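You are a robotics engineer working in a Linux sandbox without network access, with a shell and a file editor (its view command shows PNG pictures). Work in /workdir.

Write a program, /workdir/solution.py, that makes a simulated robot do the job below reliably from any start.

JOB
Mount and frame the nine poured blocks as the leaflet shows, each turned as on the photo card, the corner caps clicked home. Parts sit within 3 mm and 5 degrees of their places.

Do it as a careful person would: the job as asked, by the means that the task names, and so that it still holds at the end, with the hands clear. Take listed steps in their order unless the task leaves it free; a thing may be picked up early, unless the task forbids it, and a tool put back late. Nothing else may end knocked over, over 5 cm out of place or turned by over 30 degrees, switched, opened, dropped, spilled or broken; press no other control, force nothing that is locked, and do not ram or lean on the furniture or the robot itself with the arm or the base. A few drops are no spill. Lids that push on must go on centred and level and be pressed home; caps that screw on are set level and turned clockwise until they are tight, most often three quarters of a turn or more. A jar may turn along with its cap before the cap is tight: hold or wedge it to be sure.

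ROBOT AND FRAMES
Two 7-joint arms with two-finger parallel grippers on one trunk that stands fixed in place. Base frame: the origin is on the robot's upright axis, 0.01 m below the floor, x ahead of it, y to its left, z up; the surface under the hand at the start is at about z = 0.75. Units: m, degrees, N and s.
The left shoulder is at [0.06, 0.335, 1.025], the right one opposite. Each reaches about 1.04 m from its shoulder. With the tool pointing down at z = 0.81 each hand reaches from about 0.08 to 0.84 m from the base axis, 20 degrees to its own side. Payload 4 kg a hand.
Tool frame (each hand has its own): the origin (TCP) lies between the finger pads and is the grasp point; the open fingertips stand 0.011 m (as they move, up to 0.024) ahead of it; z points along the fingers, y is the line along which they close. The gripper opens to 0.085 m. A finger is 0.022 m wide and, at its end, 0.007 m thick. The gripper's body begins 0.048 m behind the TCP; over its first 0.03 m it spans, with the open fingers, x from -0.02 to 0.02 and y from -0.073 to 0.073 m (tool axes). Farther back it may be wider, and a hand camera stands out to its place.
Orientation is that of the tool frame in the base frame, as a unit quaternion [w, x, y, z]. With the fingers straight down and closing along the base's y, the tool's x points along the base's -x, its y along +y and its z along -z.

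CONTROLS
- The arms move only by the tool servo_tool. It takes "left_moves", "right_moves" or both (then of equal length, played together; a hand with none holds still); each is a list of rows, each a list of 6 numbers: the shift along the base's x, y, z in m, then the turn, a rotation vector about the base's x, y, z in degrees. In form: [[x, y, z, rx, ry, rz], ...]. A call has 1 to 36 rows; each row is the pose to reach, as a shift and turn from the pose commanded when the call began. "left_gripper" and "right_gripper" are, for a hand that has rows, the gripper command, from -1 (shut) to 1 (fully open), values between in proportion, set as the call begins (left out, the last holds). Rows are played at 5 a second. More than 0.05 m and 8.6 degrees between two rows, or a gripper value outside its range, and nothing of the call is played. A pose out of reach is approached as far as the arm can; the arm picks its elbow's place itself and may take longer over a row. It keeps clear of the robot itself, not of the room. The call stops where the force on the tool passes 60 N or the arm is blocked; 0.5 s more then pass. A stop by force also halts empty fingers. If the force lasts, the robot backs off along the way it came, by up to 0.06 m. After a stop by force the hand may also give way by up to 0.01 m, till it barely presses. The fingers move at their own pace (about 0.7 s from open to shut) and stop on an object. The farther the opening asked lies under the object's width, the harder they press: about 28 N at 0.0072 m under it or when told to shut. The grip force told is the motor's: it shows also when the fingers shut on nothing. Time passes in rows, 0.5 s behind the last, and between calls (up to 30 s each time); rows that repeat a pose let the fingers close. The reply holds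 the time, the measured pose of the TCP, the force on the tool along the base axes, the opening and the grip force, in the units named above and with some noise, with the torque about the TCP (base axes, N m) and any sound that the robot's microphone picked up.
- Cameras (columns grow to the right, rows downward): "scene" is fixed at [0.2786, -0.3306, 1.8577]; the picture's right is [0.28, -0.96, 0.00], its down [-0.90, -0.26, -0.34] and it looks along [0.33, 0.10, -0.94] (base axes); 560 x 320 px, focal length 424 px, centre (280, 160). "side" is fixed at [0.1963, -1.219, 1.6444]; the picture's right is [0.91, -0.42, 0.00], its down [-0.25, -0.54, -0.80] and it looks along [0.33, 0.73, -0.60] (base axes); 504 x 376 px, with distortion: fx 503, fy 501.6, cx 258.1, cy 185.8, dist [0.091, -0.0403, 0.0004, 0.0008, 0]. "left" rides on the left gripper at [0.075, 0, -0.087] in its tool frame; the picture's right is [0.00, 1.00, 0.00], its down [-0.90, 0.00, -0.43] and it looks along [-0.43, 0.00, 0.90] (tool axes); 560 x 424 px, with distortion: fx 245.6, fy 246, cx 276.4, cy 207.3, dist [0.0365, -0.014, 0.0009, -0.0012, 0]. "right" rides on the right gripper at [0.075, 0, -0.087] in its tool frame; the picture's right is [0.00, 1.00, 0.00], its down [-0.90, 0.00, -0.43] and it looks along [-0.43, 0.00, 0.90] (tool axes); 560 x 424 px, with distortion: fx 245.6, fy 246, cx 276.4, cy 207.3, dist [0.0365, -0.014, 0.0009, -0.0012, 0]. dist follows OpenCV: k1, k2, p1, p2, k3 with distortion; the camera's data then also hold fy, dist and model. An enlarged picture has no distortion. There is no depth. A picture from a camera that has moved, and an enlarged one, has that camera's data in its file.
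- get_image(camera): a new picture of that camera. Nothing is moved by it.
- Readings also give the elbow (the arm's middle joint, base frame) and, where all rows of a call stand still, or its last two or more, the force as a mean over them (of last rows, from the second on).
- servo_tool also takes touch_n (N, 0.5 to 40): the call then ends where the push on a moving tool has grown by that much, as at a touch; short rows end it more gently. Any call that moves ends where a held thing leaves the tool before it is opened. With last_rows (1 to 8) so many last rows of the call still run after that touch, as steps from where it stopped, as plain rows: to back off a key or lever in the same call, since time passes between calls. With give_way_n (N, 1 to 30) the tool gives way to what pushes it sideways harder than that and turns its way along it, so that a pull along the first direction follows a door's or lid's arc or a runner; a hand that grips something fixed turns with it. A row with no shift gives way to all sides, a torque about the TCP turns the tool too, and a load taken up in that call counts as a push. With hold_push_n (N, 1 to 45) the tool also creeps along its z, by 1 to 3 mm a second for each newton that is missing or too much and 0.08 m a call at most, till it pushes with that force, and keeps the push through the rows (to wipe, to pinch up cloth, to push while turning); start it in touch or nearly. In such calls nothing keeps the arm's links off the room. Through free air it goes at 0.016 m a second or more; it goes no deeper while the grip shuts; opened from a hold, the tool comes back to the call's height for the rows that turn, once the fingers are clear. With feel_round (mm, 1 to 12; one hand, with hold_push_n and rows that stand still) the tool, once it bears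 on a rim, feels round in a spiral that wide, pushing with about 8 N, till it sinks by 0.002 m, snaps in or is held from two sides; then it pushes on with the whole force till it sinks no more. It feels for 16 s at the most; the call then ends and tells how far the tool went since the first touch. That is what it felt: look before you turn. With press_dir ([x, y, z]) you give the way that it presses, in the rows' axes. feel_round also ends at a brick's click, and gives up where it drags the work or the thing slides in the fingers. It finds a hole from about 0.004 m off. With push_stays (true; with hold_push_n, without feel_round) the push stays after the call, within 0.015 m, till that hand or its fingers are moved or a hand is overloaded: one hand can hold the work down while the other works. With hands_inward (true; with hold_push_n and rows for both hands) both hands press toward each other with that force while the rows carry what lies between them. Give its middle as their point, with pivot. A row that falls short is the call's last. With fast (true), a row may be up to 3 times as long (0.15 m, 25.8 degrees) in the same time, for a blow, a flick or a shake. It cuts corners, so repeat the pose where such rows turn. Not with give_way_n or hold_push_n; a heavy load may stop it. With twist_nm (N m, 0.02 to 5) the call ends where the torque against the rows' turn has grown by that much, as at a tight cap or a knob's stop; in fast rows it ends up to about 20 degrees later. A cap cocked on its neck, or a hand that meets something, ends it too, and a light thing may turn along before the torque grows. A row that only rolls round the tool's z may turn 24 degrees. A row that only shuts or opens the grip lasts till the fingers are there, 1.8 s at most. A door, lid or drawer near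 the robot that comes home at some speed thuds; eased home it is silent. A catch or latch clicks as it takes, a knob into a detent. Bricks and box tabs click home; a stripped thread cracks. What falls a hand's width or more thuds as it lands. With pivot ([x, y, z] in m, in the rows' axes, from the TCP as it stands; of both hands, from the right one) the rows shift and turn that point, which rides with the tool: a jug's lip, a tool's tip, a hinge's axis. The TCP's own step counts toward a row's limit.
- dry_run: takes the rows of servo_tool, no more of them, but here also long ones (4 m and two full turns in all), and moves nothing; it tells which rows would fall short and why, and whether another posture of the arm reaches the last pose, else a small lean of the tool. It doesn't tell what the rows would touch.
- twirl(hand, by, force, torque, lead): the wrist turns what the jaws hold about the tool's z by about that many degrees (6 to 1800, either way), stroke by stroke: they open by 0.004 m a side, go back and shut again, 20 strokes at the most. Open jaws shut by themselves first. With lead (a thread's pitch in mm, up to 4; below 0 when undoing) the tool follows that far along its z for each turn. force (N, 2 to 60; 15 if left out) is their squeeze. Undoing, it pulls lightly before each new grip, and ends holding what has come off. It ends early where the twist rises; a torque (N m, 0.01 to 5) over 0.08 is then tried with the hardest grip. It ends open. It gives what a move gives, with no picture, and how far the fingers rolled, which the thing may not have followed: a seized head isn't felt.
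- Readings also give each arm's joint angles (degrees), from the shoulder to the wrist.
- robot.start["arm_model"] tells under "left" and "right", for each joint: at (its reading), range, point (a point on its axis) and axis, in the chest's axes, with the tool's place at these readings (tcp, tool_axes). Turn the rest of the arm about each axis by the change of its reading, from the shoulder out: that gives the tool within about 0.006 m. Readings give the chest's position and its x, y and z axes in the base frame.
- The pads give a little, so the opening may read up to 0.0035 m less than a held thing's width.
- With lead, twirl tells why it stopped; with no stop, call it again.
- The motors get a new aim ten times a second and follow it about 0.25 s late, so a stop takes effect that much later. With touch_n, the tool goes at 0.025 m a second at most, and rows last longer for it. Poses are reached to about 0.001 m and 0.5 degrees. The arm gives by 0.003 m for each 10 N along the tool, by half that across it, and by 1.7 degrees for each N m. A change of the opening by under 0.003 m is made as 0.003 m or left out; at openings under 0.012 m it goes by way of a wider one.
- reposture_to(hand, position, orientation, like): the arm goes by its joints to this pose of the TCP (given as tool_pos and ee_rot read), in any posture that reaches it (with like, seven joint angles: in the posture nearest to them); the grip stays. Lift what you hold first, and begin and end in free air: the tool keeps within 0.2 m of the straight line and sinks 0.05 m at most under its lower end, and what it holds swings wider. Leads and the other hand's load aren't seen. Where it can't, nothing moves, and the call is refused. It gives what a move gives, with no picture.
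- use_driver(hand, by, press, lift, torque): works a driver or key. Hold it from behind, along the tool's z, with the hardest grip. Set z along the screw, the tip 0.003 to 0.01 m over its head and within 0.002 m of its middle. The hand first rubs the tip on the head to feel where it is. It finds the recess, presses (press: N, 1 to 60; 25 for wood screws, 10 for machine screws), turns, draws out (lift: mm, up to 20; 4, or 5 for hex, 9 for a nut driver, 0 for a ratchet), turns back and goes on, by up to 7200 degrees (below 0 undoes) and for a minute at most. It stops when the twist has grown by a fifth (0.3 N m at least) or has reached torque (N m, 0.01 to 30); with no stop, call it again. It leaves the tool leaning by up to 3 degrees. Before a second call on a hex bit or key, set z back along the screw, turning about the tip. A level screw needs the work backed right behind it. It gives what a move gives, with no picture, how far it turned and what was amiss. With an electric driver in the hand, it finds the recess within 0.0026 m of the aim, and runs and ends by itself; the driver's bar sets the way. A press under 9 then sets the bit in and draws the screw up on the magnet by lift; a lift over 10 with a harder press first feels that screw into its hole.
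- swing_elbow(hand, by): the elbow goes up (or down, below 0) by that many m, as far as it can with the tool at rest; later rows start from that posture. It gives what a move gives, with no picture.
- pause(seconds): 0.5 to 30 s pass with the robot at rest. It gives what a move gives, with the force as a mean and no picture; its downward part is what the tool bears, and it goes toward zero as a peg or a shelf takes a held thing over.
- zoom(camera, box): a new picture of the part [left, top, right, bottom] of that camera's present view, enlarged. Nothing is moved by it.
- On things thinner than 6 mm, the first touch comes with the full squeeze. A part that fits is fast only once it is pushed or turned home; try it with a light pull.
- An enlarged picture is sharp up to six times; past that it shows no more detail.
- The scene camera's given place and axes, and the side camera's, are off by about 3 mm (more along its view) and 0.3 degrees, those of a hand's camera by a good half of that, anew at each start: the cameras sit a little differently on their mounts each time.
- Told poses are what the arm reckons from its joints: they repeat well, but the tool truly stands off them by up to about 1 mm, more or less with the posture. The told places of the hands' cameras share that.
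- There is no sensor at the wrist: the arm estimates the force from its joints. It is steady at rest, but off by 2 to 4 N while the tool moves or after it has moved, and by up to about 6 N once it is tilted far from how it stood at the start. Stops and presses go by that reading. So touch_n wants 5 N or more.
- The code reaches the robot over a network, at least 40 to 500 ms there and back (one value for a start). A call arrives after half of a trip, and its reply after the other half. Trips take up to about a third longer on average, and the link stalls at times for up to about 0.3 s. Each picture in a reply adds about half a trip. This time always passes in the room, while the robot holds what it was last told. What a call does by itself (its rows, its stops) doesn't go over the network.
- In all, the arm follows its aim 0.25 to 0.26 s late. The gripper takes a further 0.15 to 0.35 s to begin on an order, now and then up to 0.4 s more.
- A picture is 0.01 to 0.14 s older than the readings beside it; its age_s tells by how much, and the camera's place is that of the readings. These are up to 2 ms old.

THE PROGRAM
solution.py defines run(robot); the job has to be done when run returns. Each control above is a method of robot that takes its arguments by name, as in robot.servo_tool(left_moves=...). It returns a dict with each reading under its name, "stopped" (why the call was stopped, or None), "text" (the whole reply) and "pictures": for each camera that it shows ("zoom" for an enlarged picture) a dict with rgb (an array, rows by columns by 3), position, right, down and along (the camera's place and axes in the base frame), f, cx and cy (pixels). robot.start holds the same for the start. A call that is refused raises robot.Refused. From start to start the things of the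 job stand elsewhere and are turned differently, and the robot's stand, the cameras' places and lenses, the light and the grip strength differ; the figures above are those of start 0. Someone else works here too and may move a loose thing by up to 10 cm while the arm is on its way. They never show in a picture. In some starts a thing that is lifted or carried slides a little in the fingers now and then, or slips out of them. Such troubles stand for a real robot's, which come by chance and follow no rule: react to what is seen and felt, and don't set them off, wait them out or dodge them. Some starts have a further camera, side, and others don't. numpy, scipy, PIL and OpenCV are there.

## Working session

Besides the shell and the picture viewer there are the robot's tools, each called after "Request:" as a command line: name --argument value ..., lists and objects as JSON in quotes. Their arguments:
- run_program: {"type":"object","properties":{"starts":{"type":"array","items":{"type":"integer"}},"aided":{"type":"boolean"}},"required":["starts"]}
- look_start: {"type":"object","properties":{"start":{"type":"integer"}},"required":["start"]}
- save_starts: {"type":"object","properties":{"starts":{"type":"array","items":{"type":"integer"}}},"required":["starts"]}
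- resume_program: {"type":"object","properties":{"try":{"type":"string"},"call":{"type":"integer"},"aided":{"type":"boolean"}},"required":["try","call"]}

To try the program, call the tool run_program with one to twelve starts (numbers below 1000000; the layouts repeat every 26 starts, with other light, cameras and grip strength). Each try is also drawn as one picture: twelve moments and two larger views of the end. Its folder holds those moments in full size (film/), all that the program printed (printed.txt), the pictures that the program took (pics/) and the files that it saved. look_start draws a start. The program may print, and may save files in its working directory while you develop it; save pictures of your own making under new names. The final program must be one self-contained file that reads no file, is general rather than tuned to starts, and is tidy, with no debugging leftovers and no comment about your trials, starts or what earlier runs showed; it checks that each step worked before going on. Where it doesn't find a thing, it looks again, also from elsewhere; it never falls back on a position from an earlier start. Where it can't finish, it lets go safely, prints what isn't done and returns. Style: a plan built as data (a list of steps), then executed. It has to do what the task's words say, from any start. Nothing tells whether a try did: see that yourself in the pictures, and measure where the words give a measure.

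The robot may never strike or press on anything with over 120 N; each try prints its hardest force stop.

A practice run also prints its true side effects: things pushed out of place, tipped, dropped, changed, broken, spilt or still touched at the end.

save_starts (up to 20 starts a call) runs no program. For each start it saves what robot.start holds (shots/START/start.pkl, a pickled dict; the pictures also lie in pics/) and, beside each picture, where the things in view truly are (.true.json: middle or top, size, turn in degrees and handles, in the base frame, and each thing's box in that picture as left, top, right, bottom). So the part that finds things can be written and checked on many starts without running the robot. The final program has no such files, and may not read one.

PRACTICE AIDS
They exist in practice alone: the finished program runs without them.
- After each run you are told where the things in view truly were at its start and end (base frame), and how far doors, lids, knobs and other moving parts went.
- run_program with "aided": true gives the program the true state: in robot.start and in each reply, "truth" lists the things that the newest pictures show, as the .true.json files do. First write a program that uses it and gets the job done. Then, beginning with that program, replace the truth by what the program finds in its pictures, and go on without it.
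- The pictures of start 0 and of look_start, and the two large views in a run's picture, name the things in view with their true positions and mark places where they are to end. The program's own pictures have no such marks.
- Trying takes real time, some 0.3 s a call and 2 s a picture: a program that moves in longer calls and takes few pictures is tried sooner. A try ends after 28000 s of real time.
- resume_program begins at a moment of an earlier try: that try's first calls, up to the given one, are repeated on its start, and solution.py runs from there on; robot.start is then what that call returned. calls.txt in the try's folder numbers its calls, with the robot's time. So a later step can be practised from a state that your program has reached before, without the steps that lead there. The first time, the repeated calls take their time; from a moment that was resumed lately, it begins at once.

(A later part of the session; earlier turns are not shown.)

```bash
cd /workdir && ls && wc -l src/*.py && ls runs | tail -20
```

```text
build.sh
cal.pkl
chk.py
dev.py
ed.py
ex_base.py
exp1.py
exp2.py
feas.py
geo0.py
geo1.py
inject.py
inject2.py
lg.sh
mkds.py
mkds3.py
mkms.py
mksb.py
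mont.py
moved.py
pics
rec.py
replay.py
runs
shots
show.py
slides.py
solution.py
src
start0
t1.py
t10.py
t11.py
t12.py
t13.py
t14.py
t15.py
t16.py
t17.py
t18.py
t2.py
t3.py
t4.py
t5.py
t6.py
t7.py
t8.py
t9.py
t_board.py
t_card.py
t_parts.py
tr.py
   461 src/p1_base.py
    65 src/p2_card.py
   267 src/p2_parts.py
   142 src/p3_rig.py
   175 src/p4_plan.py
   370 src/p5_bench.py
   565 src/p6_job.py
    54 src/p7_run.py
  2099 total
021_start14
022_start105
022_start107
022_start110
022_start112
022_start116
022_start120
023_start107
023_start110
023_start120
023_start121
023_start122
023_start124
023_start128
023_start129
024_start131
024_start138
024_start142
024_start146
024_start152
```

```bash
cd /workdir && cat src/p1_base.py src/p2_card.py
```

```text
"""Mounts nine poured blocks on their backing board and frames them.

The job is a list of steps (make_plan) that Job carries out. Everything is found with
the two hand cameras, which are first calibrated on the board. Poses are 4 x 4 matrices
in the base frame; a part's origin is the middle of its underside. The board's x points
to its hanger, and a block's x to the top of its tile on the photo card.
"""
import contextlib
import itertools
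from collections.abc import Callable, Sequence
from dataclasses import dataclass, field

import cv2
import numpy as np
from scipy import ndimage
from scipy.optimize import least_squares, linear_sum_assignment
from scipy.spatial.transform import Rotation

# The kit (m).
BOARD = np.array([0.254, 0.234, 0.015])
POCKET, POCKET_DEPTH, PITCH = 0.0462, 0.003, 0.062
PIN_X, PIN_Y, PIN_RADIUS, PIN_TOP = 0.118, 0.108, 0.003, 0.036
LAP, HOLE_RADIUS, CAP_RIM = 0.018, 0.0037, 0.010
PHOTO, TILE, TILE_PITCH = 0.248, 0.0714, 0.0814
SIZE = {"block": np.array([0.045, 0.045, 0.018]), "long rail": np.array([0.254, 0.018, 0.014]),
        "short rail": np.array([0.234, 0.018, 0.014]), "cap": np.array([0.016, 0.016, 0.012])}
COUNT = {"block": 1, "long rail": 2, "short rail": 2, "cap": 4}    # of parts that are alike
ROUNDING = {"block": 0.001, "long rail": 0.0005, "short rail": 0.0005}
ATTITUDES = {"block": [(0, 0)], "cap": [(0, 0)] + [(1, yaw) for yaw in range(0, 360, 20)],     # quarter turns over, yaw
             **dict.fromkeys(("long rail", "short rail"), [(0, 0), (1, 0), (1, 180), (2, 0)])}
POCKETS = [np.array([(1 - row) * PITCH, (1 - column) * PITCH, BOARD[2] - POCKET_DEPTH])
           for row in range(3) for column in range(3)]
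PINS = [np.array([x, y, 0.0]) for x in (PIN_X, -PIN_X) for y in (PIN_Y, -PIN_Y)]

# The robot (m).
HANDS = ("right", "left")
SIDE = {"right": -1, "left": 1}
SHOULDER = {hand: np.array([0.06, 0.335 * SIDE[hand], 1.025]) for hand in HANDS}
UPPER_ARM, FOREARM, WRIST_TO_TCP, REACH, FULL_OPENING = 0.421, 0.314, 0.3095, 0.72, 0.085
LEAST_BEND, MOST_BEND = 17.0, 113.0     # degrees; a straighter wrist may flip over
NOMINAL_TABLE = 0.742
UP = np.array([0.0, 0.0, 1.0])
SIDEWAYS = np.array([[1.0, 0, 0], [0, 1, 0], [-1, 0, 0], [0, -1, 0]])
CORNERS = np.array(list(itertools.product((-1, 1), repeat=3)), float)


class Trouble(Exception):
    """Something did not work out; the step it belongs to may be tried again."""


# ---------------------------------------------------------------- geometry

def frame(position=(0, 0, 0), yaw=0.0, rotation=None):
    pose = np.eye(4)
    c, s = np.cos(np.radians(yaw)), np.sin(np.radians(yaw))
    pose[:3, :3] = [[c, -s, 0], [s, c, 0], [0, 0, 1]] if rotation is None else rotation
    pose[:3, 3] = position
    return pose


def inverse(pose):
    return frame(-pose[:3, :3].T @ pose[:3, 3], rotation=pose[:3, :3].T)


def apply(pose, points):
    return np.asarray(points, float) @ pose[:3, :3].T + pose[:3, 3]


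def shifted(pose, shift):
    return frame(shift) @ pose


def at_height(pose, z):
    return shifted(pose, UP * (z - pose[2, 3]))


def from_twist(twist):
    return frame(twist[:3], rotation=cv2.Rodrigues(np.array(twist[3:6], float))[0])


def to_twist(pose):
    return np.r_[pose[:3, 3], Rotation.from_matrix(pose[:3, :3]).as_rotvec()]


def wrap(angle, period=360.0):
    return (angle + period / 2) % period - period / 2


def heading(vector):
    return np.degrees(np.arctan2(vector[..., 1], vector[..., 0]))


def yaw_of(pose):
    """Where the x axis of an upright part, or of a tool with its fingers down, points."""
    return wrap(heading(pose[..., :3, 1]) - 90 * np.sign(pose[..., 2, 2]))


def tilt_of(pose):
    return np.degrees(np.arccos(np.clip(pose[2, 2], -1, 1)))


def unit(vectors):
    return vectors / (np.linalg.norm(vectors, axis=-1, keepdims=True) + 1e-12)


def apart(pose, other):
    return np.linalg.norm(pose[:2, 3] - other[:2, 3])


def grid(xs, ys, z=0.0):
    x, y = np.meshgrid(xs, ys, indexing="ij")
    return np.stack([x, y, np.full_like(x, z)], axis=-1)


def tool_pose(position, yaw, lean=0.0, roll=0.0):
    """Fingers down, the camera on the side that yaw points to, the fingertips swung that way by lean."""
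    turn = Rotation.from_euler("ZYX", [yaw, -lean, 180 + roll], degrees=True)
    return frame(position, rotation=turn.as_matrix())


def bearing(hand, position):
    return heading(np.asarray(position) - SHOULDER[hand])


def tool_numbers(hand, pose):
    """Position, yaw, lean and roll; yaw is unwrapped about the middle of the wrist's range."""
    yaw, pitch, roll = Rotation.from_matrix(pose[:3, :3]).as_euler("ZYX", degrees=True)
    middle = bearing(hand, wrist_of(pose))
    return np.r_[pose[:3, 3], middle + wrap(yaw - middle), -pitch, wrap(roll - 180)]


def wrist_of(pose):
    return pose[..., :3, 3] - WRIST_TO_TCP * pose[..., :3, 2]


def stretch(hand, pose):
    return np.linalg.norm(wrist_of(pose) - SHOULDER[hand], axis=-1)


def wrist_angles(hand, pose):
    """With the elbow up: how far the tool is bent down from the forearm (zero if too far), and the last joint's angle."""
    arm = wrist_of(pose) - SHOULDER[hand]
    length, outward = np.linalg.norm(arm, axis=-1, keepdims=True), unit(arm * [1, 1, 0])
    rise = np.arcsin(arm[..., 2:] / length) - np.arccos(
        np.clip((FOREARM ** 2 + length ** 2 - UPPER_ARM ** 2) / (2 * FOREARM * length), -1, 1))
    forearm, below = np.cos(rise) * outward + np.sin(rise) * UP, np.sin(rise) * outward - np.cos(rise) * UP
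    bend = np.degrees(np.arcsin(np.clip((pose[..., :3, 2] * below).sum(-1), -1, 1)))
    forearm = (forearm[..., None] * pose[..., :3, :3]).sum(-2)
    return np.where(forearm[..., 2] > np.cos(np.radians(MOST_BEND)), bend, 0.0), heading(forearm)


def reachable(hand, pose, spare=0.0):
    wrist = wrist_of(pose)
    bend, twist = wrist_angles(hand, pose)
    return ((stretch(hand, pose) < REACH - spare) & (wrist[..., 0] > 0.2)
            & (np.linalg.norm((wrist - SHOULDER[hand])[..., :2], axis=-1) > 0.27)
            & (bend > LEAST_BEND + 200 * spare) & (abs(twist) < 152 - 500 * spare)
            & (abs(wrap(yaw_of(pose) - bearing(hand, wrist))) < 170))


def fingertip(opening):
    """How far the fingertips stand ahead of the TCP."""
    return np.sqrt(0.0565 ** 2 - (opening / 2 - 0.0065) ** 2) - 0.0325


def gripper_hulls(opening):
    """The gripper as convex pieces, each given by its corners in the tool frame."""
    def piece(*sections):
        return np.array([[sign * x, y, z] for x, inner, outer, z in sections
                         for sign in (-1, 1) for y in (inner, outer)])
    y, z = opening / 2, fingertip(opening)
    half = [piece((0.011, y, y + 0.007, z), (0.011, y, y + 0.0145, z - 0.038)),
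            piece((0.0135, y, y + 0.021, z - 0.037), (0.0145, y + 0.004, y + 0.026, z - 0.068)),
            piece((0.0135, y + 0.015, y + 0.03, z - 0.046), (0.0145, 0.03, 0.068, -0.09)),
            piece((0.0195, y + 0.001, y + 0.02, z - 0.046), (0.0195, 0.004, 0.022, -0.087))]
    return half + [hull * [1, -1, 1] for hull in half] + [
        piece((0.02, -0.022, 0.022, -0.055), (0.031, -0.04, 0.04, -0.085))]


CAMERA_MOUNT = frame([0.075, 0, -0.087], rotation=np.array([[0, -0.9028, -0.43], [1, 0, 0], [0, -0.43, 0.9028]]))


# ---------------------------------------------------------------- pictures

class View:
    """A picture of a hand camera, with the means to go between the room and its pixels."""

    def __init__(self, picture, tool, opening, correction):
        self.rgb = np.ascontiguousarray(picture["rgb"])
        self.colours = self.rgb.astype(np.float32)
        self.focal = np.array([picture["f"], picture.get("fy", picture["f"])], float)
        self.centre = np.array([picture["cx"], picture["cy"]], float) - 0.5
        self.distortion = np.array(picture.get("dist", np.zeros(5)), float)
        u, _, vt = np.linalg.svd(np.array([picture["right"], picture["down"], picture["along"]], float).T)
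        self.told = frame(picture["position"], rotation=u @ vt)
        self.tool, self.opening = tool, opening
        self.correct(correction)

    def correct(self, correction):
        """Takes on a correction of the camera's mount and masks the gripper."""
        self.pose = self.told @ correction
        self.eye = self.pose[:3, 3]
        self.free = np.ones(self.rgb.shape[:2], np.uint8)
        for hull in gripper_hulls(self.opening):
            corners = (hull[:, None] + 0.0012 * CORNERS).reshape(-1, 3)
            pixels = self.project(apply(self.tool, corners))
            cv2.fillConvexPoly(self.free, cv2.convexHull(np.clip(pixels, -2e4, 2e4).astype(np.int32)), 0)

    def project(self, points):
        local = (points - self.eye) @ self.pose[:3, :3]
        depth = np.maximum(local[..., 2], 1e-3)
        x, y = local[..., 0] / depth, local[..., 1] / depth
        if self.distortion.any():
            k1, k2, p1, p2, k3 = self.distortion
            r2 = np.minimum(x * x + y * y, 2.5)
            gain = 1 + r2 * (k1 + r2 * (k2 + r2 * k3)) + 2 * np.clip(p1 * y + p2 * x, -0.01, 0.01)
            x, y = x * gain + p2 * r2, y * gain + p1 * r2
        return np.stack([x, y], axis=-1) * self.focal + self.centre

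    def normalised(self, pixels):
        scaled = (np.asarray(pixels, float).reshape(-1, 1, 2) - self.centre) / self.focal
        return cv2.undistortPoints(scaled, np.eye(3), self.distortion).reshape(-1, 2)

    def read(self, pixels):
        """Colours at a 2-D array of pixels, and which of them show the room."""
        pixels = np.clip(pixels, -10, 1e4).astype(np.float32)
        colours = cv2.remap(self.colours, pixels, None, cv2.INTER_LINEAR, borderMode=cv2.BORDER_REPLICATE)
        return colours, cv2.remap(self.free, pixels, None, cv2.INTER_NEAREST) > 0

    def sample(self, points):
        return self.read(self.project(points))

    def shows(self, points):
        pixels = np.clip(self.project(np.reshape(points, (-1, 1, 3))), -10, 1e4).astype(np.float32)
        return cv2.remap(self.free, pixels, None, cv2.INTER_NEAREST).ravel() > 0


def hidden(eye, points, boxes):
    """Which points lie, as seen from eye, behind one of the boxes (pose, half sizes)."""
    result = np.zeros(len(points), bool)
    for pose, half in boxes:
        back = inverse(pose)
        start = apply(back, points)
        way = apply(back, eye) - start + 1e-12
        first, second = (-half - start) / way, (half - start) / way
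        enter, leave = np.minimum(first, second).max(1), np.maximum(first, second).min(1)
        result |= (enter < leave) & (leave > 0) & (enter < 1)
    return result


# ---------------------------------------------------------------- fitting outlines
# An outline is an array of rows: a point, the edge's direction there, and the way out of the
# thing across that edge. A slack tells how far a pose may be off along and about its own axes
# (m, degrees).

FIXED = [1e-5] * 3 + [1e-3] * 3
STILL = [0.0015, 0.0015, 0.0004, 0.2, 0.2, 1]
LYING = [0.008, 0.008, 0.0006, 0.2, 0.2, 10]
TUMBLED = [0.008, 0.008, 0.012, 12, 12, 10]


def edge(start, end, outward, spacing=0.004, margin=0.002):
    start, end = np.asarray(start, float), np.asarray(end, float)
    length = np.linalg.norm(end - start)
    along = (end - start) / length
    steps = np.linspace(margin, length - margin, max(2, int(length / spacing)))
    return np.hstack([start + steps[:, None] * along, np.tile(np.r_[along, outward], (len(steps), 1))])


def ring(centre, radius, count=32):
    angles = np.linspace(0, 2 * np.pi, count, endpoint=False)
    outward = np.c_[np.cos(angles), np.sin(angles), np.zeros(count)]
    return np.hstack([centre + radius * outward, np.cross(UP, outward), outward])


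def flanks(centre, radius, low, high, eye, spacing):
    """The two upright sides of a cylinder as seen from eye."""
    across = unit(np.cross(UP, eye - centre))
    return np.vstack([edge(centre + radius * side + UP * low, centre + radius * side + UP * high,
                           side, spacing, 0.001) for side in (across, -across)])


def placed(pose, outline):
    return (outline.reshape(-1, 3) @ pose[:3, :3].T).reshape(-1, 9) + np.r_[pose[:3, 3], np.zeros(6)]


def turned_inside_out(outline):
    return outline * np.r_[np.ones(6), -np.ones(3)]


def slope(profiles):
    return ndimage.gaussian_filter1d(profiles, 2.0, axis=1, order=1, mode="nearest")


def dark_to_light(colours):
    red = colours @ np.float32([0.6, 0.4, 0.0])
    return slope(red) / (red.mean(1, keepdims=True) + 20)


def any_change(colours):
    tints = colours / (colours.sum(2, keepdims=True) + 40)
    return (np.linalg.norm(slope(colours), axis=2) / (2.3 * colours.mean((1, 2))[:, None] + 40)
            + 2.3 * np.linalg.norm(slope(tints), axis=2))


@dataclass
class Shape:
    outline: Callable           # gives the outline as seen from an eye
    contrast: Callable          # rates colour profiles across it
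    blockers: Sequence = ()     # boxes that may hide it


@dataclass
class Fit:
    pose: np.ndarray
    share: float = 0.0
    count: int = 0
    information: np.ndarray = field(default_factory=lambda: np.zeros((6, 6)))

    def good(self, share=0.6, count=20):
        return self.share >= share and self.count >= count


def seek_edges(view, pose, shape, reach):
    """Looks across each visible outline point for the edge in the picture."""
    outline = shape.outline(apply(inverse(pose), view.eye))
    points = apply(pose, outline[:, :3])
    visible = view.shows(points) & ~hidden(view.eye, points, shape.blockers)
    if not visible.any():
        return None
    outline, points = outline[visible], points[visible]
    pixels = view.project(points)
    along = unit(view.project(points + 1e-4 * outline[:, 3:6] @ pose[:3, :3].T) - pixels)
    out = view.project(points + 1e-4 * outline[:, 6:9] @ pose[:3, :3].T) - pixels
    normal = along[:, ::-1] * [1, -1]
    normal *= np.where((normal * out).sum(1) < 0, -1, 1)[:, None]
    scale = view.focal[0] / np.maximum((points - view.eye) @ view.pose[:3, 2], 0.03)
    span = np.maximum(reach * scale, 2.0)
    steps = np.arange(-np.ceil(span.max()) - 2, np.ceil(span.max()) + 2.1, 0.5)
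    lines = pixels[:, None] + steps[:, None] * normal[:, None]
    reads = [view.read(lines + offset * along[:, None]) for offset in (-1.5, 0, 1.5)]
    strength = shape.contrast(sum(colours for colours, _ in reads) / 3) * reads[1][1]
    peaks = (strength == ndimage.maximum_filter1d(strength, 3, axis=1)) & (abs(steps) <= span[:, None])
    rating = np.where(peaks, strength * (1 - 0.6 * (steps / span[:, None]) ** 2), 0)
    best, rows = np.clip(rating.argmax(1), 1, len(steps) - 2), np.arange(len(points))
    before, top, after = (strength[rows, best + k] for k in (-1, 0, 1))
    offset = steps[best] + 0.25 * np.clip((after - before) / np.maximum(2 * top - before - after, 1e-9), -1, 1)
    weight = np.clip((top * peaks[rows, best] - 0.004) / 0.012, 0, 1)
    return view, outline[:, :3], pixels + offset[:, None] * normal, normal, weight, scale


def fit_shapes(views, pose, shapes, slack, reaches):
    """Moves pose till the shapes' outlines lie on the edges in the views."""
    start = pose
    stiffness = np.diag(1 / np.r_[slack[:3], np.radians(slack[3:])] ** 2)
    nudges = [from_twist(1e-5 * row) for row in np.eye(6)]
    for reach in reaches:
        found = [seek_edges(view, pose, shape, reach) for view in views for shape in shapes]
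        found = [item for item in found if item is not None]
        if not found:
            return Fit(start)
        weight, scale = (np.concatenate([item[k] for item in found]) for k in (4, 5))
        noise = np.maximum(0.45, 0.00012 * scale)

        def misfit(trial):
            return np.concatenate([((view.project(apply(trial, points)) - pixels) * normal).sum(1)
                                   for view, points, pixels, normal, _, _ in found])

        for shrink in (1.0, 0.6, 0.4, 0.25, 0.15, 0.15):
            error = misfit(pose)
            jacobian = np.stack([(misfit(pose @ nudge) - error) / 1e-5 for nudge in nudges], axis=1)
            width = np.maximum(2 * noise, shrink * reach * scale)
            trust = weight / (1 + (error / width) ** 2) ** 2 / (2 * noise) ** 2
            information = jacobian.T @ (jacobian * trust[:, None])
            pull = jacobian.T @ (trust * error) + stiffness @ to_twist(inverse(start) @ pose)
            pose = pose @ from_twist(-np.linalg.solve(information + stiffness, pull))
    agrees = (abs(misfit(pose)) < 2.5 * noise) & (weight > 0.15)
    return Fit(pose, agrees.mean(), int(agrees.sum()), information)


# ---------------------------------------------------------------- the board

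def pin_outline(eye, pin):
    """The sides and the far rim of a pin, which is light on a dark ground."""
    rim = ring(pin + UP * (PIN_TOP - 0.001), PIN_RADIUS, 24)
    far = ((eye - rim[:, :3]) * rim[:, 6:]).sum(1) < 0
    return turned_inside_out(np.vstack([rim[far], flanks(pin, PIN_RADIUS, BOARD[2], PIN_TOP - 0.001, eye, 0.002)]))


def board_outline(eye, empty):
    """The edges of the dark mat, of its empty pockets and of the pins."""
    rows = [pin_outline(eye, pin) for pin in PINS]
    for centre, half, sign in [(np.zeros(3), BOARD / 2, 1)] + [(POCKETS[k], np.full(3, POCKET / 2), -1) for k in empty]:
        for normal in SIDEWAYS:
            middle, along = centre + half * normal, half * np.cross(UP, normal)
            middle[2] = BOARD[2] - POCKET_DEPTH * ((eye - middle) @ (sign * normal) > 0)
            rows.append(edge(middle - along, middle + along, sign * normal, 0.005 if sign < 0 else 0.003, 0.004))
    return np.vstack(rows)


def spot_board(view, table, empty):
    """A rough pose of the board (either way round) from the pattern of its dark mat, and a score."""
    cell = 0.004
    points = grid(np.arange(0.15, 1.1, cell), np.arange(-0.65, 0.65, cell), table + BOARD[2])
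    colours, seen = view.sample(points)
    warmth = np.log(colours[..., 0] + 8) * 2 - np.log(colours[..., 2] + 8)
    dark = np.where(seen, np.clip((np.percentile(warmth[seen], 65) - warmth - 0.6) / 0.3, -1, 1), 0)
    local = grid(*[np.arange(-48, 49) * cell] * 2)
    best = (-1.0, None)
    for yaw in range(-90, 90, 3):
        x, y, _ = np.moveaxis(apply(frame(yaw=-yaw), local), -1, 0)
        outside = np.maximum(abs(x) - BOARD[0] / 2, abs(y) - BOARD[1] / 2)
        pocket = ((np.maximum(abs(wrap(x, PITCH)), abs(wrap(y, PITCH))) < POCKET / 2)
                  & (np.maximum(abs(x), abs(y)) < 1.5 * PITCH))
        mat = (outside < 0) & ~pocket
        light = ((outside > 0) & (outside < 0.012)) | (pocket & (len(empty) > 4))
        pattern = (mat / mat.sum() - light / light.sum()) / 2
        score = cv2.filter2D(dark.astype(np.float32), -1, pattern.astype(np.float32), borderType=cv2.BORDER_CONSTANT)
        if score.max() > best[0]:
            best = (score.max(), frame([*points.reshape(-1, 3)[score.argmax(), :2], table], yaw))
    return best


def goldness(colours):
    logs = np.log(colours + 8.0)
    return (logs[..., 0] + logs[..., 1]) / 2 - logs[..., 2]


def hanger_evidence(view, board):
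    """How much the place beyond the board's +x edge looks like the brass hanger; None if unseen."""
    points = apply(board, grid(BOARD[0] / 2 + np.arange(0.004, 0.026, 0.001), np.arange(-0.02, 0.02, 0.001), 0.004))
    colours, seen = view.sample(points)
    if not seen.all():
        return None
    gold = goldness(colours)
    halves = np.split(gold - np.percentile(gold, 30), 2, axis=1)
    return min(np.percentile(half, 92) for half in halves)


def calibrate(views, fits, board):
    """The camera mount's correction and the board's pose that make all views of the board agree.

    The board's height is known from touching it.
    """
    arm = np.diag(np.r_[[0.00025] * 3, [0.0008] * 3] ** 2)
    weights = [np.linalg.cholesky(np.linalg.inv(np.linalg.inv(fit.information + np.eye(6)) + arm)).T for fit in fits]
    seen = [inverse(view.pose) @ fit.pose for view, fit in zip(views, fits)]

    def level(x):
        return frame(board[:3, 3] + x[6:9], yaw_of(board) + np.degrees(x[9]))

    def misfit(x):
        back, correction = inverse(level(x)), from_twist(x[:6])
        return np.concatenate([weight @ to_twist(back @ view.told @ correction @ pose)
                               for weight, view, pose in zip(weights, views, seen)]
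                              + [x[:3] / 0.002, x[3:6] / 0.004, x[8:9] / 0.0003])

    x = least_squares(misfit, np.zeros(10), x_scale=1e-3, loss="soft_l1", f_scale=2.0).x
    return from_twist(x[:6]), level(x)


# ---------------------------------------------------------------- the photo card

def spot_photo(view):
    """The corners (pixels, clockwise from top left) of the largest colourful four-sided patch."""
    low, high = view.rgb.min(2), view.rgb.max(2)
    hue = cv2.cvtColor(view.rgb, cv2.COLOR_RGB2HSV)[..., 0]
    vivid = (high - low > 0.45 * high) & (high > 60)
    best, corners = 60, None
    for level in range(50, 200, 12):
        mask = cv2.morphologyEx(((low < level) & (view.free > 0)).astype(np.uint8), cv2.MORPH_OPEN, np.ones((3, 3)))
        for contour in cv2.findContours(mask, cv2.RETR_LIST, cv2.CHAIN_APPROX_SIMPLE)[0]:
            area = cv2.contourArea(contour)
            quad = cv2.approxPolyDP(cv2.convexHull(contour), 0.13 * np.sqrt(area), True)[:, 0]
            if area < 3000 or len(quad) != 4:
                continue
            inside, filled = np.zeros((2, *mask.shape), np.uint8)
            cv2.fillConvexPoly(inside, quad, 1)
            cv2.drawContours(filled, [contour], 0, 1, -1)
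            likeness = (inside & filled).sum() / (inside | filled).sum()
            hues = np.sort(np.histogram(hue[(inside > 0) & vivid], 6, (0, 180))[0])
            score = hues[:4].sum() * likeness ** 8
            if likeness > 0.9 and score > best:
                quad = quad[np.argsort(heading(quad - quad.mean(0)))]
                best, corners = score, quad.astype(float)
    return corners


def photo_outline(_eye):
    return np.vstack([edge(PHOTO / 2 * (n - np.cross(UP, n)), PHOTO / 2 * (n + np.cross(UP, n)), n) for n in SIDEWAYS])


def photo_corners(photo, margin):
    return apply(photo, CORNERS[::2] * [1, 1, 0] * (PHOTO / 2 + margin))


def locate_photo(view):
    corners = spot_photo(view)
    if corners is None:
        return None
    model = PHOTO / 2 * np.array([[1.0, 1, 0], [1, -1, 0], [-1, -1, 0], [-1, 1, 0]])
    _, turn, place = cv2.solvePnP(model, view.normalised(corners), np.eye(3), None, flags=cv2.SOLVEPNP_IPPE)
    rough = view.pose @ from_twist(np.r_[place.ravel(), turn.ravel()])
    fit = fit_shapes([view], rough, [Shape(photo_outline, dark_to_light)], [0.03] * 3 + [10] * 3, (0.012, 0.006, 0.003))
    return fit.pose if fit.good() else None


def overexposure(tile):
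    """By how much more than a fifth of a tile is burnt out."""
    return max((np.median(tile, axis=-1) > 251).mean() - 0.2, 0.0)


def read_photo(view, photo):
    """The nine tiles, row by row from the hanger's side; None if the view doesn't show them all."""
    fit = fit_shapes([view], photo, [Shape(photo_outline, dark_to_light)], [0.01] * 3 + [3] * 3, (0.004, 0.002, 0.001))
    if not fit.good(0.8) or not view.shows(photo_corners(fit.pose, 0.007)).all():
        return None
    margin = grid(PHOTO / 2 + np.linspace(0.002, 0.006, 5), np.linspace(-0.025, 0.025, 50))
    photo = max((fit.pose @ frame(yaw=yaw) for yaw in (0, 90, 180, 270)),
                key=lambda pose: np.ptp(goldness(view.sample(apply(pose, margin))[0]).mean(0)))
    steps = ((np.arange(90) + 0.5) / 90 - 0.5) * TILE
    samples = [view.sample(apply(photo, grid(steps, steps) + pocket * [1, 1, 0] * TILE_PITCH / PITCH))
               for pocket in POCKETS]
    return [colours for colours, _ in samples]
```

```bash
cd /workdir && cat src/p2_parts.py src/p3_rig.py
```

```text
# ---------------------------------------------------------------- loose parts

class Overhead:
    """Views laid flat on a level plane and blended, with their colours told relative to the table's."""

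    CELL = 0.002

    def __init__(self, views, z, centre=None, radius=0.44):
        centre = views[0].eye if centre is None else centre
        steps = np.arange(-radius, radius, self.CELL)
        self.points = grid(centre[0] + steps, centre[1] + steps, z)
        colours, seen = (np.array(layers) for layers in zip(*(view.sample(self.points) for view in views)))
        weights = np.float32(seen / np.maximum(seen.sum(0), 1))[..., None]
        self.colours, self.seen = (weights * colours).sum(0), seen.any(0)
        relative = tones(colours) - np.array([table_tone(view) for view in views])[:, None, None]
        self.light, self.red, self.gold = np.moveaxis((weights * relative).sum(0), -1, 0)

    def bare(self):
        return looks_bare(self.light, self.red, self.gold) & self.seen

    def brown(self):
        tinted = (3 * self.red - 2 * self.gold > 0.08) & (self.red > -0.02) & self.seen
        return tinted * np.clip((-self.light - 0.1) / 0.3, 0, 1)

    def mean_over(self, values, inner, outer):
        """The mean of values over a ring round each cell."""
        count = int(outer / self.CELL) + 1
        distance = np.hypot(*np.mgrid[-count:count + 1, -count:count + 1]) * self.CELL
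        return smear(values, (distance >= inner) & (distance <= outer))

    def peaks(self, score, least, spacing):
        top = (score > least) & (score == ndimage.maximum_filter(score, int(2 * spacing / self.CELL) | 1))
        return sorted(zip(*np.nonzero(top)), key=lambda cell: -score[cell])


def smear(values, kernel):
    return cv2.filter2D(np.float32(values), -1, np.float32(kernel / kernel.sum()), borderType=cv2.BORDER_CONSTANT)


def tones(colours):
    """Lightness, redness and goldness on a logarithmic scale."""
    logs = np.log(colours + 8.0)
    return np.stack([logs[..., 1], logs[..., 0] - logs[..., 1], goldness(colours)], axis=-1)


def table_tone(view):
    """The commonest light, warm colour of a view."""
    values = tones(cv2.blur(view.rgb, (5, 5))[::5, ::5][view.free[::5, ::5] > 0].astype(np.float32))
    values = values[values[:, 0] > np.percentile(values[:, 0], 92) - 0.55]
    trials = values[::len(values) // 150 + 1]
    alike = (abs(values - trials[:, None]) < [0.3, 0.05, 0.08]).all(2)
    return np.median(values[alike[np.argmax(alike.sum(1) * np.clip(trials[:, 2], 0.02, 0.2))]], axis=0)


def looks_bare(light, red, gold):
    return ((light > -0.5) & (light < 0.5) & (abs(red) < 0.1 + 0.14 * np.minimum(light, 0))
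            & (gold > -0.14 + 0.2 * np.maximum(light, 0)) & (gold < 0.2))


def contrasts(patches):
    """Colour patches (..., pixels, 3) as unit vectors that don't depend on light and glare."""
    centred = patches - patches.mean(-2, keepdims=True)
    return unit(centred.reshape(*patches.shape[:-2], -1)).astype(np.float32)


def tile_colours(tile, points, blur):
    """What the top of a block shows at points of its own frame."""
    pixel = SIZE["block"][0] / len(tile)
    where = (points[..., 1::-1] / pixel + len(tile) / 2 - 0.5).astype(np.float32)
    return cv2.remap(cv2.GaussianBlur(tile, (0, 0), blur / pixel), where, None, cv2.INTER_LINEAR,
                     borderMode=cv2.BORDER_REPLICATE)


def spot_blocks(overhead, tiles):
    """(tile number, pose) for the places that are most like each of the tiles in pattern and tint."""
    rows, columns = np.mgrid[-10:11, -10:11]
    disc = np.hypot(rows, columns) <= 10.5
    offsets = np.c_[rows[disc], columns[disc], np.zeros(disc.sum())] * overhead.CELL
    x, y = rows[disc], columns[disc]
    shading = np.linalg.qr(np.float32([x ** 0, x, y, x * x, x * y, y * y]).T)[0]

    def pattern(patches):
        return contrasts(patches - shading @ (shading.T @ patches))

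    yaws = np.arange(0, 360, 6)
    turned = np.array([apply(frame(yaw=-yaw), offsets) for yaw in yaws])
    bank = np.vstack([pattern(tile_colours(tile, turned, 0.0014)) for tile in tiles.values()])
    colours = cv2.GaussianBlur(overhead.colours, (0, 0), 0.5)
    cells = np.argwhere((overhead.mean_over(overhead.bare(), 0, 0.02) < 0.85)
                        & (overhead.mean_over(overhead.seen, 0, 0.021) > 0.98))
    score, choice = np.zeros((2, *overhead.seen.shape, len(tiles)))
    for first in range(0, len(cells), 2000):
        i, j = cells[first:first + 2000].T
        patches = colours[np.clip(i[:, None] + rows[disc], 0, len(colours) - 1),
                          np.clip(j[:, None] + columns[disc], 0, len(colours) - 1)]
        likeness = (pattern(patches) @ bank.T).reshape(len(i), len(tiles), -1)
        score[i, j], choice[i, j] = likeness.max(2), yaws[likeness.argmax(2)]
    tints, found = unit(smear(colours, disc)), []
    for index, (number, tile) in enumerate(tiles.items()):
        rating = score[..., index] - np.linalg.norm(tints - unit(tile.mean((0, 1))), axis=-1)
        found += [(number, frame(overhead.points[cell] - UP * SIZE["block"][2], choice[cell][index]))
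                  for cell in overhead.peaks(rating, 0.4, 0.008)[:3]]
    return found


def match_block(view, pose, tile, slack=FIXED):
    """Moves a block's pose till its top lies on its tile's pattern; gives the pose and the likeness."""
    steps = np.linspace(-0.0205, 0.0205, 42)
    points = grid(steps, steps, SIZE["block"][2])
    start, rounds, slack = pose, 6 * (slack is not FIXED), np.r_[slack[:3], np.radians(slack[3:])]
    wanted, likeness = tile_colours(tile, points, 0.0004), 0.0
    for blur in (2.5, 1.0):
        seen = view.sample(apply(pose, points))[1].astype(np.float32)
        if seen.mean() < 0.5:
            return start, 0.0

        def pattern(colours):
            def smooth(width):
                return (cv2.GaussianBlur(colours * seen[..., None], (0, 0), width)
                        / (cv2.GaussianBlur(seen, (0, 0), width)[..., None] + 1e-6))
            detail = smooth(blur) - smooth(7.0)
            strength = np.sqrt(cv2.GaussianBlur((detail ** 2).sum(2), (0, 0), 5.0))[..., None]
            return contrasts((detail / (strength + 0.3 * np.median(strength) + 0.1))[seen > 0])

        def shown(trial):
            return pattern(view.sample(apply(trial, points))[0])

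        target = pattern(wanted)
        nudges = np.diag([2e-4] * 3 + [1e-2] * 3)
        for _ in range(rounds):
            now = shown(pose)
            jacobian = np.stack([(shown(pose @ from_twist(n)) - now) / n.sum() for n in nudges], axis=1) / 0.03
            pull = jacobian.T @ (now - target) / 0.03 + to_twist(inverse(start) @ pose) / slack ** 2
            pose = pose @ from_twist(-np.linalg.solve(jacobian.T @ jacobian + np.diag(slack ** -2.0), pull))
        likeness = float(shown(pose) @ target)
    return pose, likeness


def spot_rails(overhead):
    """(score, pose) for each long, narrow brown bar."""
    brown = overhead.brown()
    local = grid(*[np.arange(-72, 73) * overhead.CELL] * 2)
    yaws = np.arange(-90, 90, 2.5)
    score, choice = np.full(brown.shape, -1.0), np.zeros(brown.shape)
    for yaw in yaws:
        x, y, _ = np.moveaxis(abs(apply(frame(yaw=-yaw), local)), -1, 0)
        bar = np.clip((0.14 - x) / 0.035, 0, 1) * np.clip((0.011 - y) / 0.005, 0, 1)
        value = smear(brown, bar) - smear(brown, (x < 0.12) & (abs(y - 0.018) < 0.003))
        choice[value > score] = yaw
        score = np.maximum(score, value)
    return [(score[cell], frame(overhead.points[cell] - UP * SIZE["long rail"][2] / 2, choice[cell]))
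            for cell in overhead.peaks(score, 0.52, 0.014)]


def spot_caps(overhead, on_table):
    """(score, pose) for each small brass spot, with on_table only for those that the bare table surrounds."""
    gold = np.clip(overhead.gold, 0, 0.5) * overhead.seen * (overhead.red < 0.7 * overhead.gold)
    score = overhead.mean_over(gold, 0, 0.008) - 1.5 * overhead.mean_over(gold, 0.013, 0.018)
    if on_table:
        score *= overhead.mean_over(overhead.bare() & (overhead.light > -0.3), 0.013, 0.02) > 0.55
    return [(score[cell], frame(overhead.points[cell] - UP * SIZE["cap"][2] / 2))
            for cell in overhead.peaks(score, 0.22, 0.012)]


def solids(kind):
    """A part as boxes (pose in its frame, half sizes)."""
    half = SIZE[kind] / 2
    if "rail" not in kind:
        return [(frame(UP * half), half)]
    tongue = half[2] * (0.5 if kind == "long rail" else 1.5)
    return [(frame(UP * half), half - [LAP, 0, 0])] + [
        (frame([end * (half[0] - LAP / 2), 0, tongue]), np.array([LAP, LAP, half[2]]) / 2) for end in (1, -1)]


def attitude(kind, turned):
    """A part's own frame when it lies overturned by so many quarter turns: a rail rolls, a cap tips toward +x."""
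    rotation = Rotation.from_euler("y" if kind == "cap" else "x", 90 * turned, degrees=True).as_matrix()
    return frame(UP * abs(rotation @ SIZE[kind]) / 2, rotation=rotation) @ frame(-UP * SIZE[kind] / 2)


def cap_outline(eye):
    """A cap's silhouette; seen aslant its underside mirrors the table, and is left out."""
    radius, height = SIZE["cap"][0] / 2, SIZE["cap"][2]
    rings = [(radius, 0.0)] + [(radius * k, height - (height - CAP_RIM) * k * k) for k in (1, 0.7, 0.35)]
    surface = np.vstack([ring(UP * z, r, 48)[:, :3] for r, z in rings])
    sight = unit(UP * height / 2 - eye)
    flat = (surface - eye) @ np.linalg.svd(sight[None])[2][1:].T / ((surface - eye) @ sight)[:, None]
    hull = surface[cv2.convexHull(np.float32(flat * 1e4), returnPoints=False).ravel()]
    sides = np.roll(hull, -1, axis=0) - hull
    ways = np.r_[0, np.cumsum(np.linalg.norm(np.cross(sides, sight), axis=1))]
    place = np.interp(np.linspace(0, ways[-1], 56, endpoint=False), ways, np.arange(len(ways)))
    side = place.astype(int)
    points = hull[side] + (place - side)[:, None] * sides[side]
    rows = np.hstack([points, unit(sides[side]), unit(points - UP * height / 2)])
    return rows[points[:, 2] > 1e-4] if -0.7 < unit(eye)[2] < 0 else rows


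def part_outline(kind, eye, turned=0):
    """A part's silhouette as seen from eye (in its own frame), with the holes of a rail."""
    if turned:
        pose = attitude(kind, turned)
        return placed(pose, part_outline(kind, apply(inverse(pose), eye)))
    if kind == "cap":
        return cap_outline(eye)
    rows = []
    for pose, half in solids(kind):
        normals = [sign * axis for axis in np.eye(3) for sign in (1, -1)]
        facing = [(eye - pose[:3, 3] - half * normal) @ normal > 0 for normal in normals]
        for (a, front), (b, back) in itertools.permutations(zip(normals, facing), 2):
            if front and not back and a @ b == 0:
                middle, along = pose[:3, 3] + half * (a + b), half * np.cross(a, b)
                grazing = unit(np.cross(along, eye - middle))
                middle += ROUNDING[kind] * (grazing * np.sign(grazing @ (a + b)) - a - b)
                spacing = 0.003 if np.linalg.norm(along) > 0.05 else 0.0015
                rows.append(edge(middle - along, middle + along, a + b, spacing, 0.002))
    rows = np.vstack(rows)
    beside = rows[:, :3] + 0.0008 * rows[:, 6:]
    rows = [rows[~hidden(eye, 2 * beside - eye, solids(kind))]]
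    if "rail" in kind:
        length, _, height = SIZE[kind]
        middle = height * (0.25 if kind == "long rail" else 0.75)
        face = np.sign(eye[2] - middle)
        holes = np.vstack([ring([end * (length - LAP) / 2, 0, middle + face * height / 4], HOLE_RADIUS, 16) for end in (1, -1)])
        steep = face * unit(eye - holes[:, :3])[:, 2] > 0.3
        rows.append(holes[steep & ~hidden(eye, holes[:, :3] + 0.0003 * face * UP, solids(kind))])
    return np.vstack(rows)


def brass_to_plain(colours):
    return 0.3 * any_change(colours) - 0.25 * slope(goldness(colours))


def fit_part(views, kind, pose, slack, reaches, blockers=(), turned=0):
    shape = Shape(lambda eye: part_outline(kind, eye, turned), brass_to_plain if kind == "cap" else any_change, blockers)
    return fit_shapes(views, pose, [shape], slack, reaches)


def shows_hole(view, pose):
    """Whether the top of a cap is an even face round a hole rather than its shining dome."""
    tops = np.array([ring(UP * SIZE["cap"], radius, 48)[:, :3] for radius in np.linspace(0.001, 0.0064, 10)])
    logs = np.log(view.sample(apply(pose, tops))[0] + 8)
    face = np.median(logs[-4:], axis=(0, 1))
    hole, unevenness = (np.percentile(np.linalg.norm(rings - face, axis=-1), level) for rings, level in ((logs[:3], 50), (logs[-4:], 80)))
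    print("      hole", round(hole, 3), round(unevenness, 3))  #D
    return hole > 3 * unevenness


def rail_quality(views, kind, turned, fit):
    """How well a rail agrees with the views, all over and at its worse end."""
    def end_outline(eye, sign):
        rows = part_outline(kind, eye, turned)
        return rows[(sign * rows[:, 0] > SIZE[kind][0] / 2 - LAP + 0.002) & (abs(rows[:, 3]) < 0.99 + turned)]
    ends = [fit_shapes(views, fit.pose, [Shape(lambda eye: end_outline(eye, sign), any_change)], FIXED, (0.002,))
            for sign in (1, -1)]
    return fit.share * min(end.share for end in ends) * (0.9 if turned else 1.0)


def identify_rail(views, kinds, pose, slack):
    """(quality, kind, quarter turns, pose) of the rail that lies at about this pose."""
    best = (0.0, None, 0, pose)
    for turned, yaw in ATTITUDES["long rail"]:
        for kind in kinds if best[0] < 0.85 else ():
            fit = fit_part(views, kind, pose @ frame(yaw=yaw), slack, (0.007, 0.004, 0.002), turned=turned)
            best = max(best, (rail_quality(views, kind, turned, fit), kind, turned, fit.pose), key=lambda option: option[0])
    return best


# ---------------------------------------------------------------- the arms

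class Rig:
    """The robot's controls in terms of absolute poses."""

    def __init__(self, robot):
        self.robot = robot
        self.reply = robot.start
        self.aim = {hand: self.pose(hand) for hand in HANDS}    # the commanded poses, which rows start from
        self.snaps = 0      # how many have been heard
        self.correction = {hand: np.eye(4) for hand in HANDS}
        self.lens = {hand: robot.start["pictures"].get(hand) or robot.get_image(camera=hand)["pictures"][hand]
                     for hand in HANDS}

    def pose(self, hand):
        w, x, y, z = self.reply[hand + "_ee_rot"]
        return frame(self.reply[hand + "_tool_pos"], rotation=Rotation.from_quat([x, y, z, w]).as_matrix())

    def opening(self, hand):
        return float(np.clip(self.reply[hand + "_width"], 0, FULL_OPENING))

    def force(self, hand):
        return np.array(self.reply[hand + "_wrist_force"], float)

    def wound_up(self, hand):
        """Whether the arm has drifted far from its working posture."""
        angles = self.reply[hand + "_joint angles"]
        return abs(angles[2]) > 60 or abs(angles[4]) > 100 or angles[5] < 0 or max(map(abs, angles)) > 170

    def play(self, hand, poses, opening=None, **options):
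        """Plays one row for each pose; tells why they were stopped, if they were."""
        start = self.aim[hand]
        if opening is not None:
            options[hand + "_gripper"] = float(np.clip(2 * opening / FULL_OPENING - 1, -1, 1))
        options[hand + "_moves"] = [np.r_[(pose - start)[:3, 3], np.degrees(to_twist(pose @ inverse(start))[3:])].tolist()
                                    for pose in poses]
        self.reply = self.robot.servo_tool(**options)
        self.snaps += any(sound in str(self.reply.get("heard")) for sound in ("snap", "click"))
        stopped = self.reply["stopped"] or next((name for name in self.reply if "out of reach" in name), None)
        self.aim[hand] = poses[-1]
        if stopped:
            here = self.pose(hand)
            line = between(hand, [start, *poses], 0.0002) if "touch_n" in options else [here]
            self.aim[hand] = min(line, key=lambda pose: np.linalg.norm((pose - here)[:3, 3]))
        return stopped

    def rest(self, hand, rows=3, opening=None, **options):
        return self.play(hand, [self.aim[hand]] * rows, opening, **options)

    def move(self, hand, *poses, opening=None, step=0.04, rest=0, **options):
        """Goes through the poses; tells why it was stopped, if it was."""
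        path = between(hand, [self.aim[hand], *poses], step)
        path += path[-1:] * rest
        for first in range(0, len(path), 36):
            stopped = self.play(hand, path[first:first + 36], opening, **options)
            if stopped:
                return stopped
        return None

    def glide(self, hand, *poses, **options):
        """A move that comes to rest in free air, where the arm's wandering about its aim can be averaged."""
        stopped = self.move(hand, *poses, rest=3, **options)
        error = to_twist(inverse(self.aim[hand]) @ self.pose(hand))
        usual = np.linalg.norm(error[:3]) < 0.002 and np.linalg.norm(error[3:]) < 0.02
        self.aim[hand] = self.aim[hand] @ from_twist(error * (0.25 if usual else 1.0))
        return stopped

    def lift(self, hand, by, step=0.008):
        return self.glide(hand, shifted(self.aim[hand], UP * by), step=step)

    def lower(self, hand, by, force, step=0.001):
        return self.move(hand, shifted(self.aim[hand], -UP * by), step=step, rest=1, touch_n=force)

    def unfold(self, hand):
        """Brings the arm into its working posture: elbow up, the wrist in the middle of its range."""
        for x, y, z in ((0.46, 0.38, 1.05), (0.46, 0.3, 1.1), (0.4, 0.45, 1.12), (0.52, 0.25, 1.05)):
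            position = [x, y * SIDE[hand], z]
            try:
                self.reply = self.robot.reposture_to(hand=hand, position=position, orientation=[0, 1, 0, 0],
                                                     like=[0, 15, 0, 90, 0, 75, 0])
                self.aim[hand] = self.pose(hand)
                if not self.reply["stopped"]:
                    return
            except self.robot.Refused:
                shift = np.array(position) - self.aim[hand][:3, 3]
                self.play(hand, [shifted(self.aim[hand], shift * part) for part in np.linspace(0.05, 1, 20)])
        raise Trouble(f"the {hand} arm can't take its working posture")

    def outlook(self, hand):
        """What the hand's camera has in view, without taking a picture."""
        camera = self.pose(hand) @ CAMERA_MOUNT
        picture = dict(self.lens[hand], position=camera[:3, 3], right=camera[:3, 0], down=camera[:3, 1], along=camera[:3, 2])
        return View(picture, self.pose(hand), self.opening(hand), self.correction[hand])

    def view(self, hand, points=None):
        """A picture of the hand's camera, enlarged round the points if any are given."""
        size, part = np.array(self.lens[hand]["rgb"].shape[1::-1], float), 1.0
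        if points is not None:
            pixels = np.clip(self.outlook(hand).project(points), 0, size)
            part = max(((np.ptp(pixels, axis=0) + 12) / size).max(), 0.2)
        if part > 0.85:
            picture = self.robot.get_image(camera=hand)["pictures"][hand]
        else:
            half = part * size / 2
            middle = np.clip((pixels.min(0) + pixels.max(0)) / 2, half, size - half)
            box = [int(round(value)) for value in np.r_[middle - half, middle + half]]
            picture = self.robot.zoom(camera=hand, box=box)["pictures"]["zoom"]
        return View(picture, self.pose(hand), self.opening(hand), self.correction[hand])


def camera_pose(hand, point, yaw, lean, distance, ahead=12.0):
    """A tool pose whose camera sees point clear of the fingers, leaning less or drawn in if need be."""
    for lean in np.arange(lean, -26, -3):
        turn = tool_pose([0, 0, 0], yaw, lean)
        camera = turn @ CAMERA_MOUNT
        sight = camera[:3, :3] @ [0, -np.sin(np.radians(ahead)), np.cos(np.radians(ahead))]
        pose = shifted(turn, point - distance * sight - camera[:3, 3])
        if wrist_angles(hand, pose)[0] > LEAST_BEND + 3 and np.linalg.norm((wrist_of(pose) - SHOULDER[hand])[:2]) > 0.27:
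            break
    return within_reach(hand, pose)


def within_reach(hand, pose):
    """The pose, moved toward or away from the shoulder till the arm can take it."""
    outward = unit((wrist_of(pose) - SHOULDER[hand]) * [1, 1, 0])
    shifts = np.array(sorted(np.arange(-100, 101) * 0.003, key=abs))
    poses = np.tile(pose, (len(shifts), 1, 1))
    poses[:, :3, 3] += shifts[:, None] * outward
    fine = ((stretch(hand, poses) < REACH) & (wrist_angles(hand, poses)[0] > LEAST_BEND)
            & ((wrist_of(poses) - SHOULDER[hand]) @ outward > 0.27))
    return poses[fine.argmax()]


def between(hand, poses, step, turn=8.0):
    """Evenly spaced poses through the given ones, never turning the wrist across the end of its range."""
    numbers, path = [tool_numbers(hand, pose) for pose in poses], []
    for here, there in zip(numbers, numbers[1:]):
        count = int(max(np.linalg.norm((there - here)[:3]) / step, abs((there - here)[3:]).sum() / turn)) + 1
        path += [tool_pose(row[:3], *row[3:]) for row in np.linspace(here, there, count + 1)[1:]]
    return path
```

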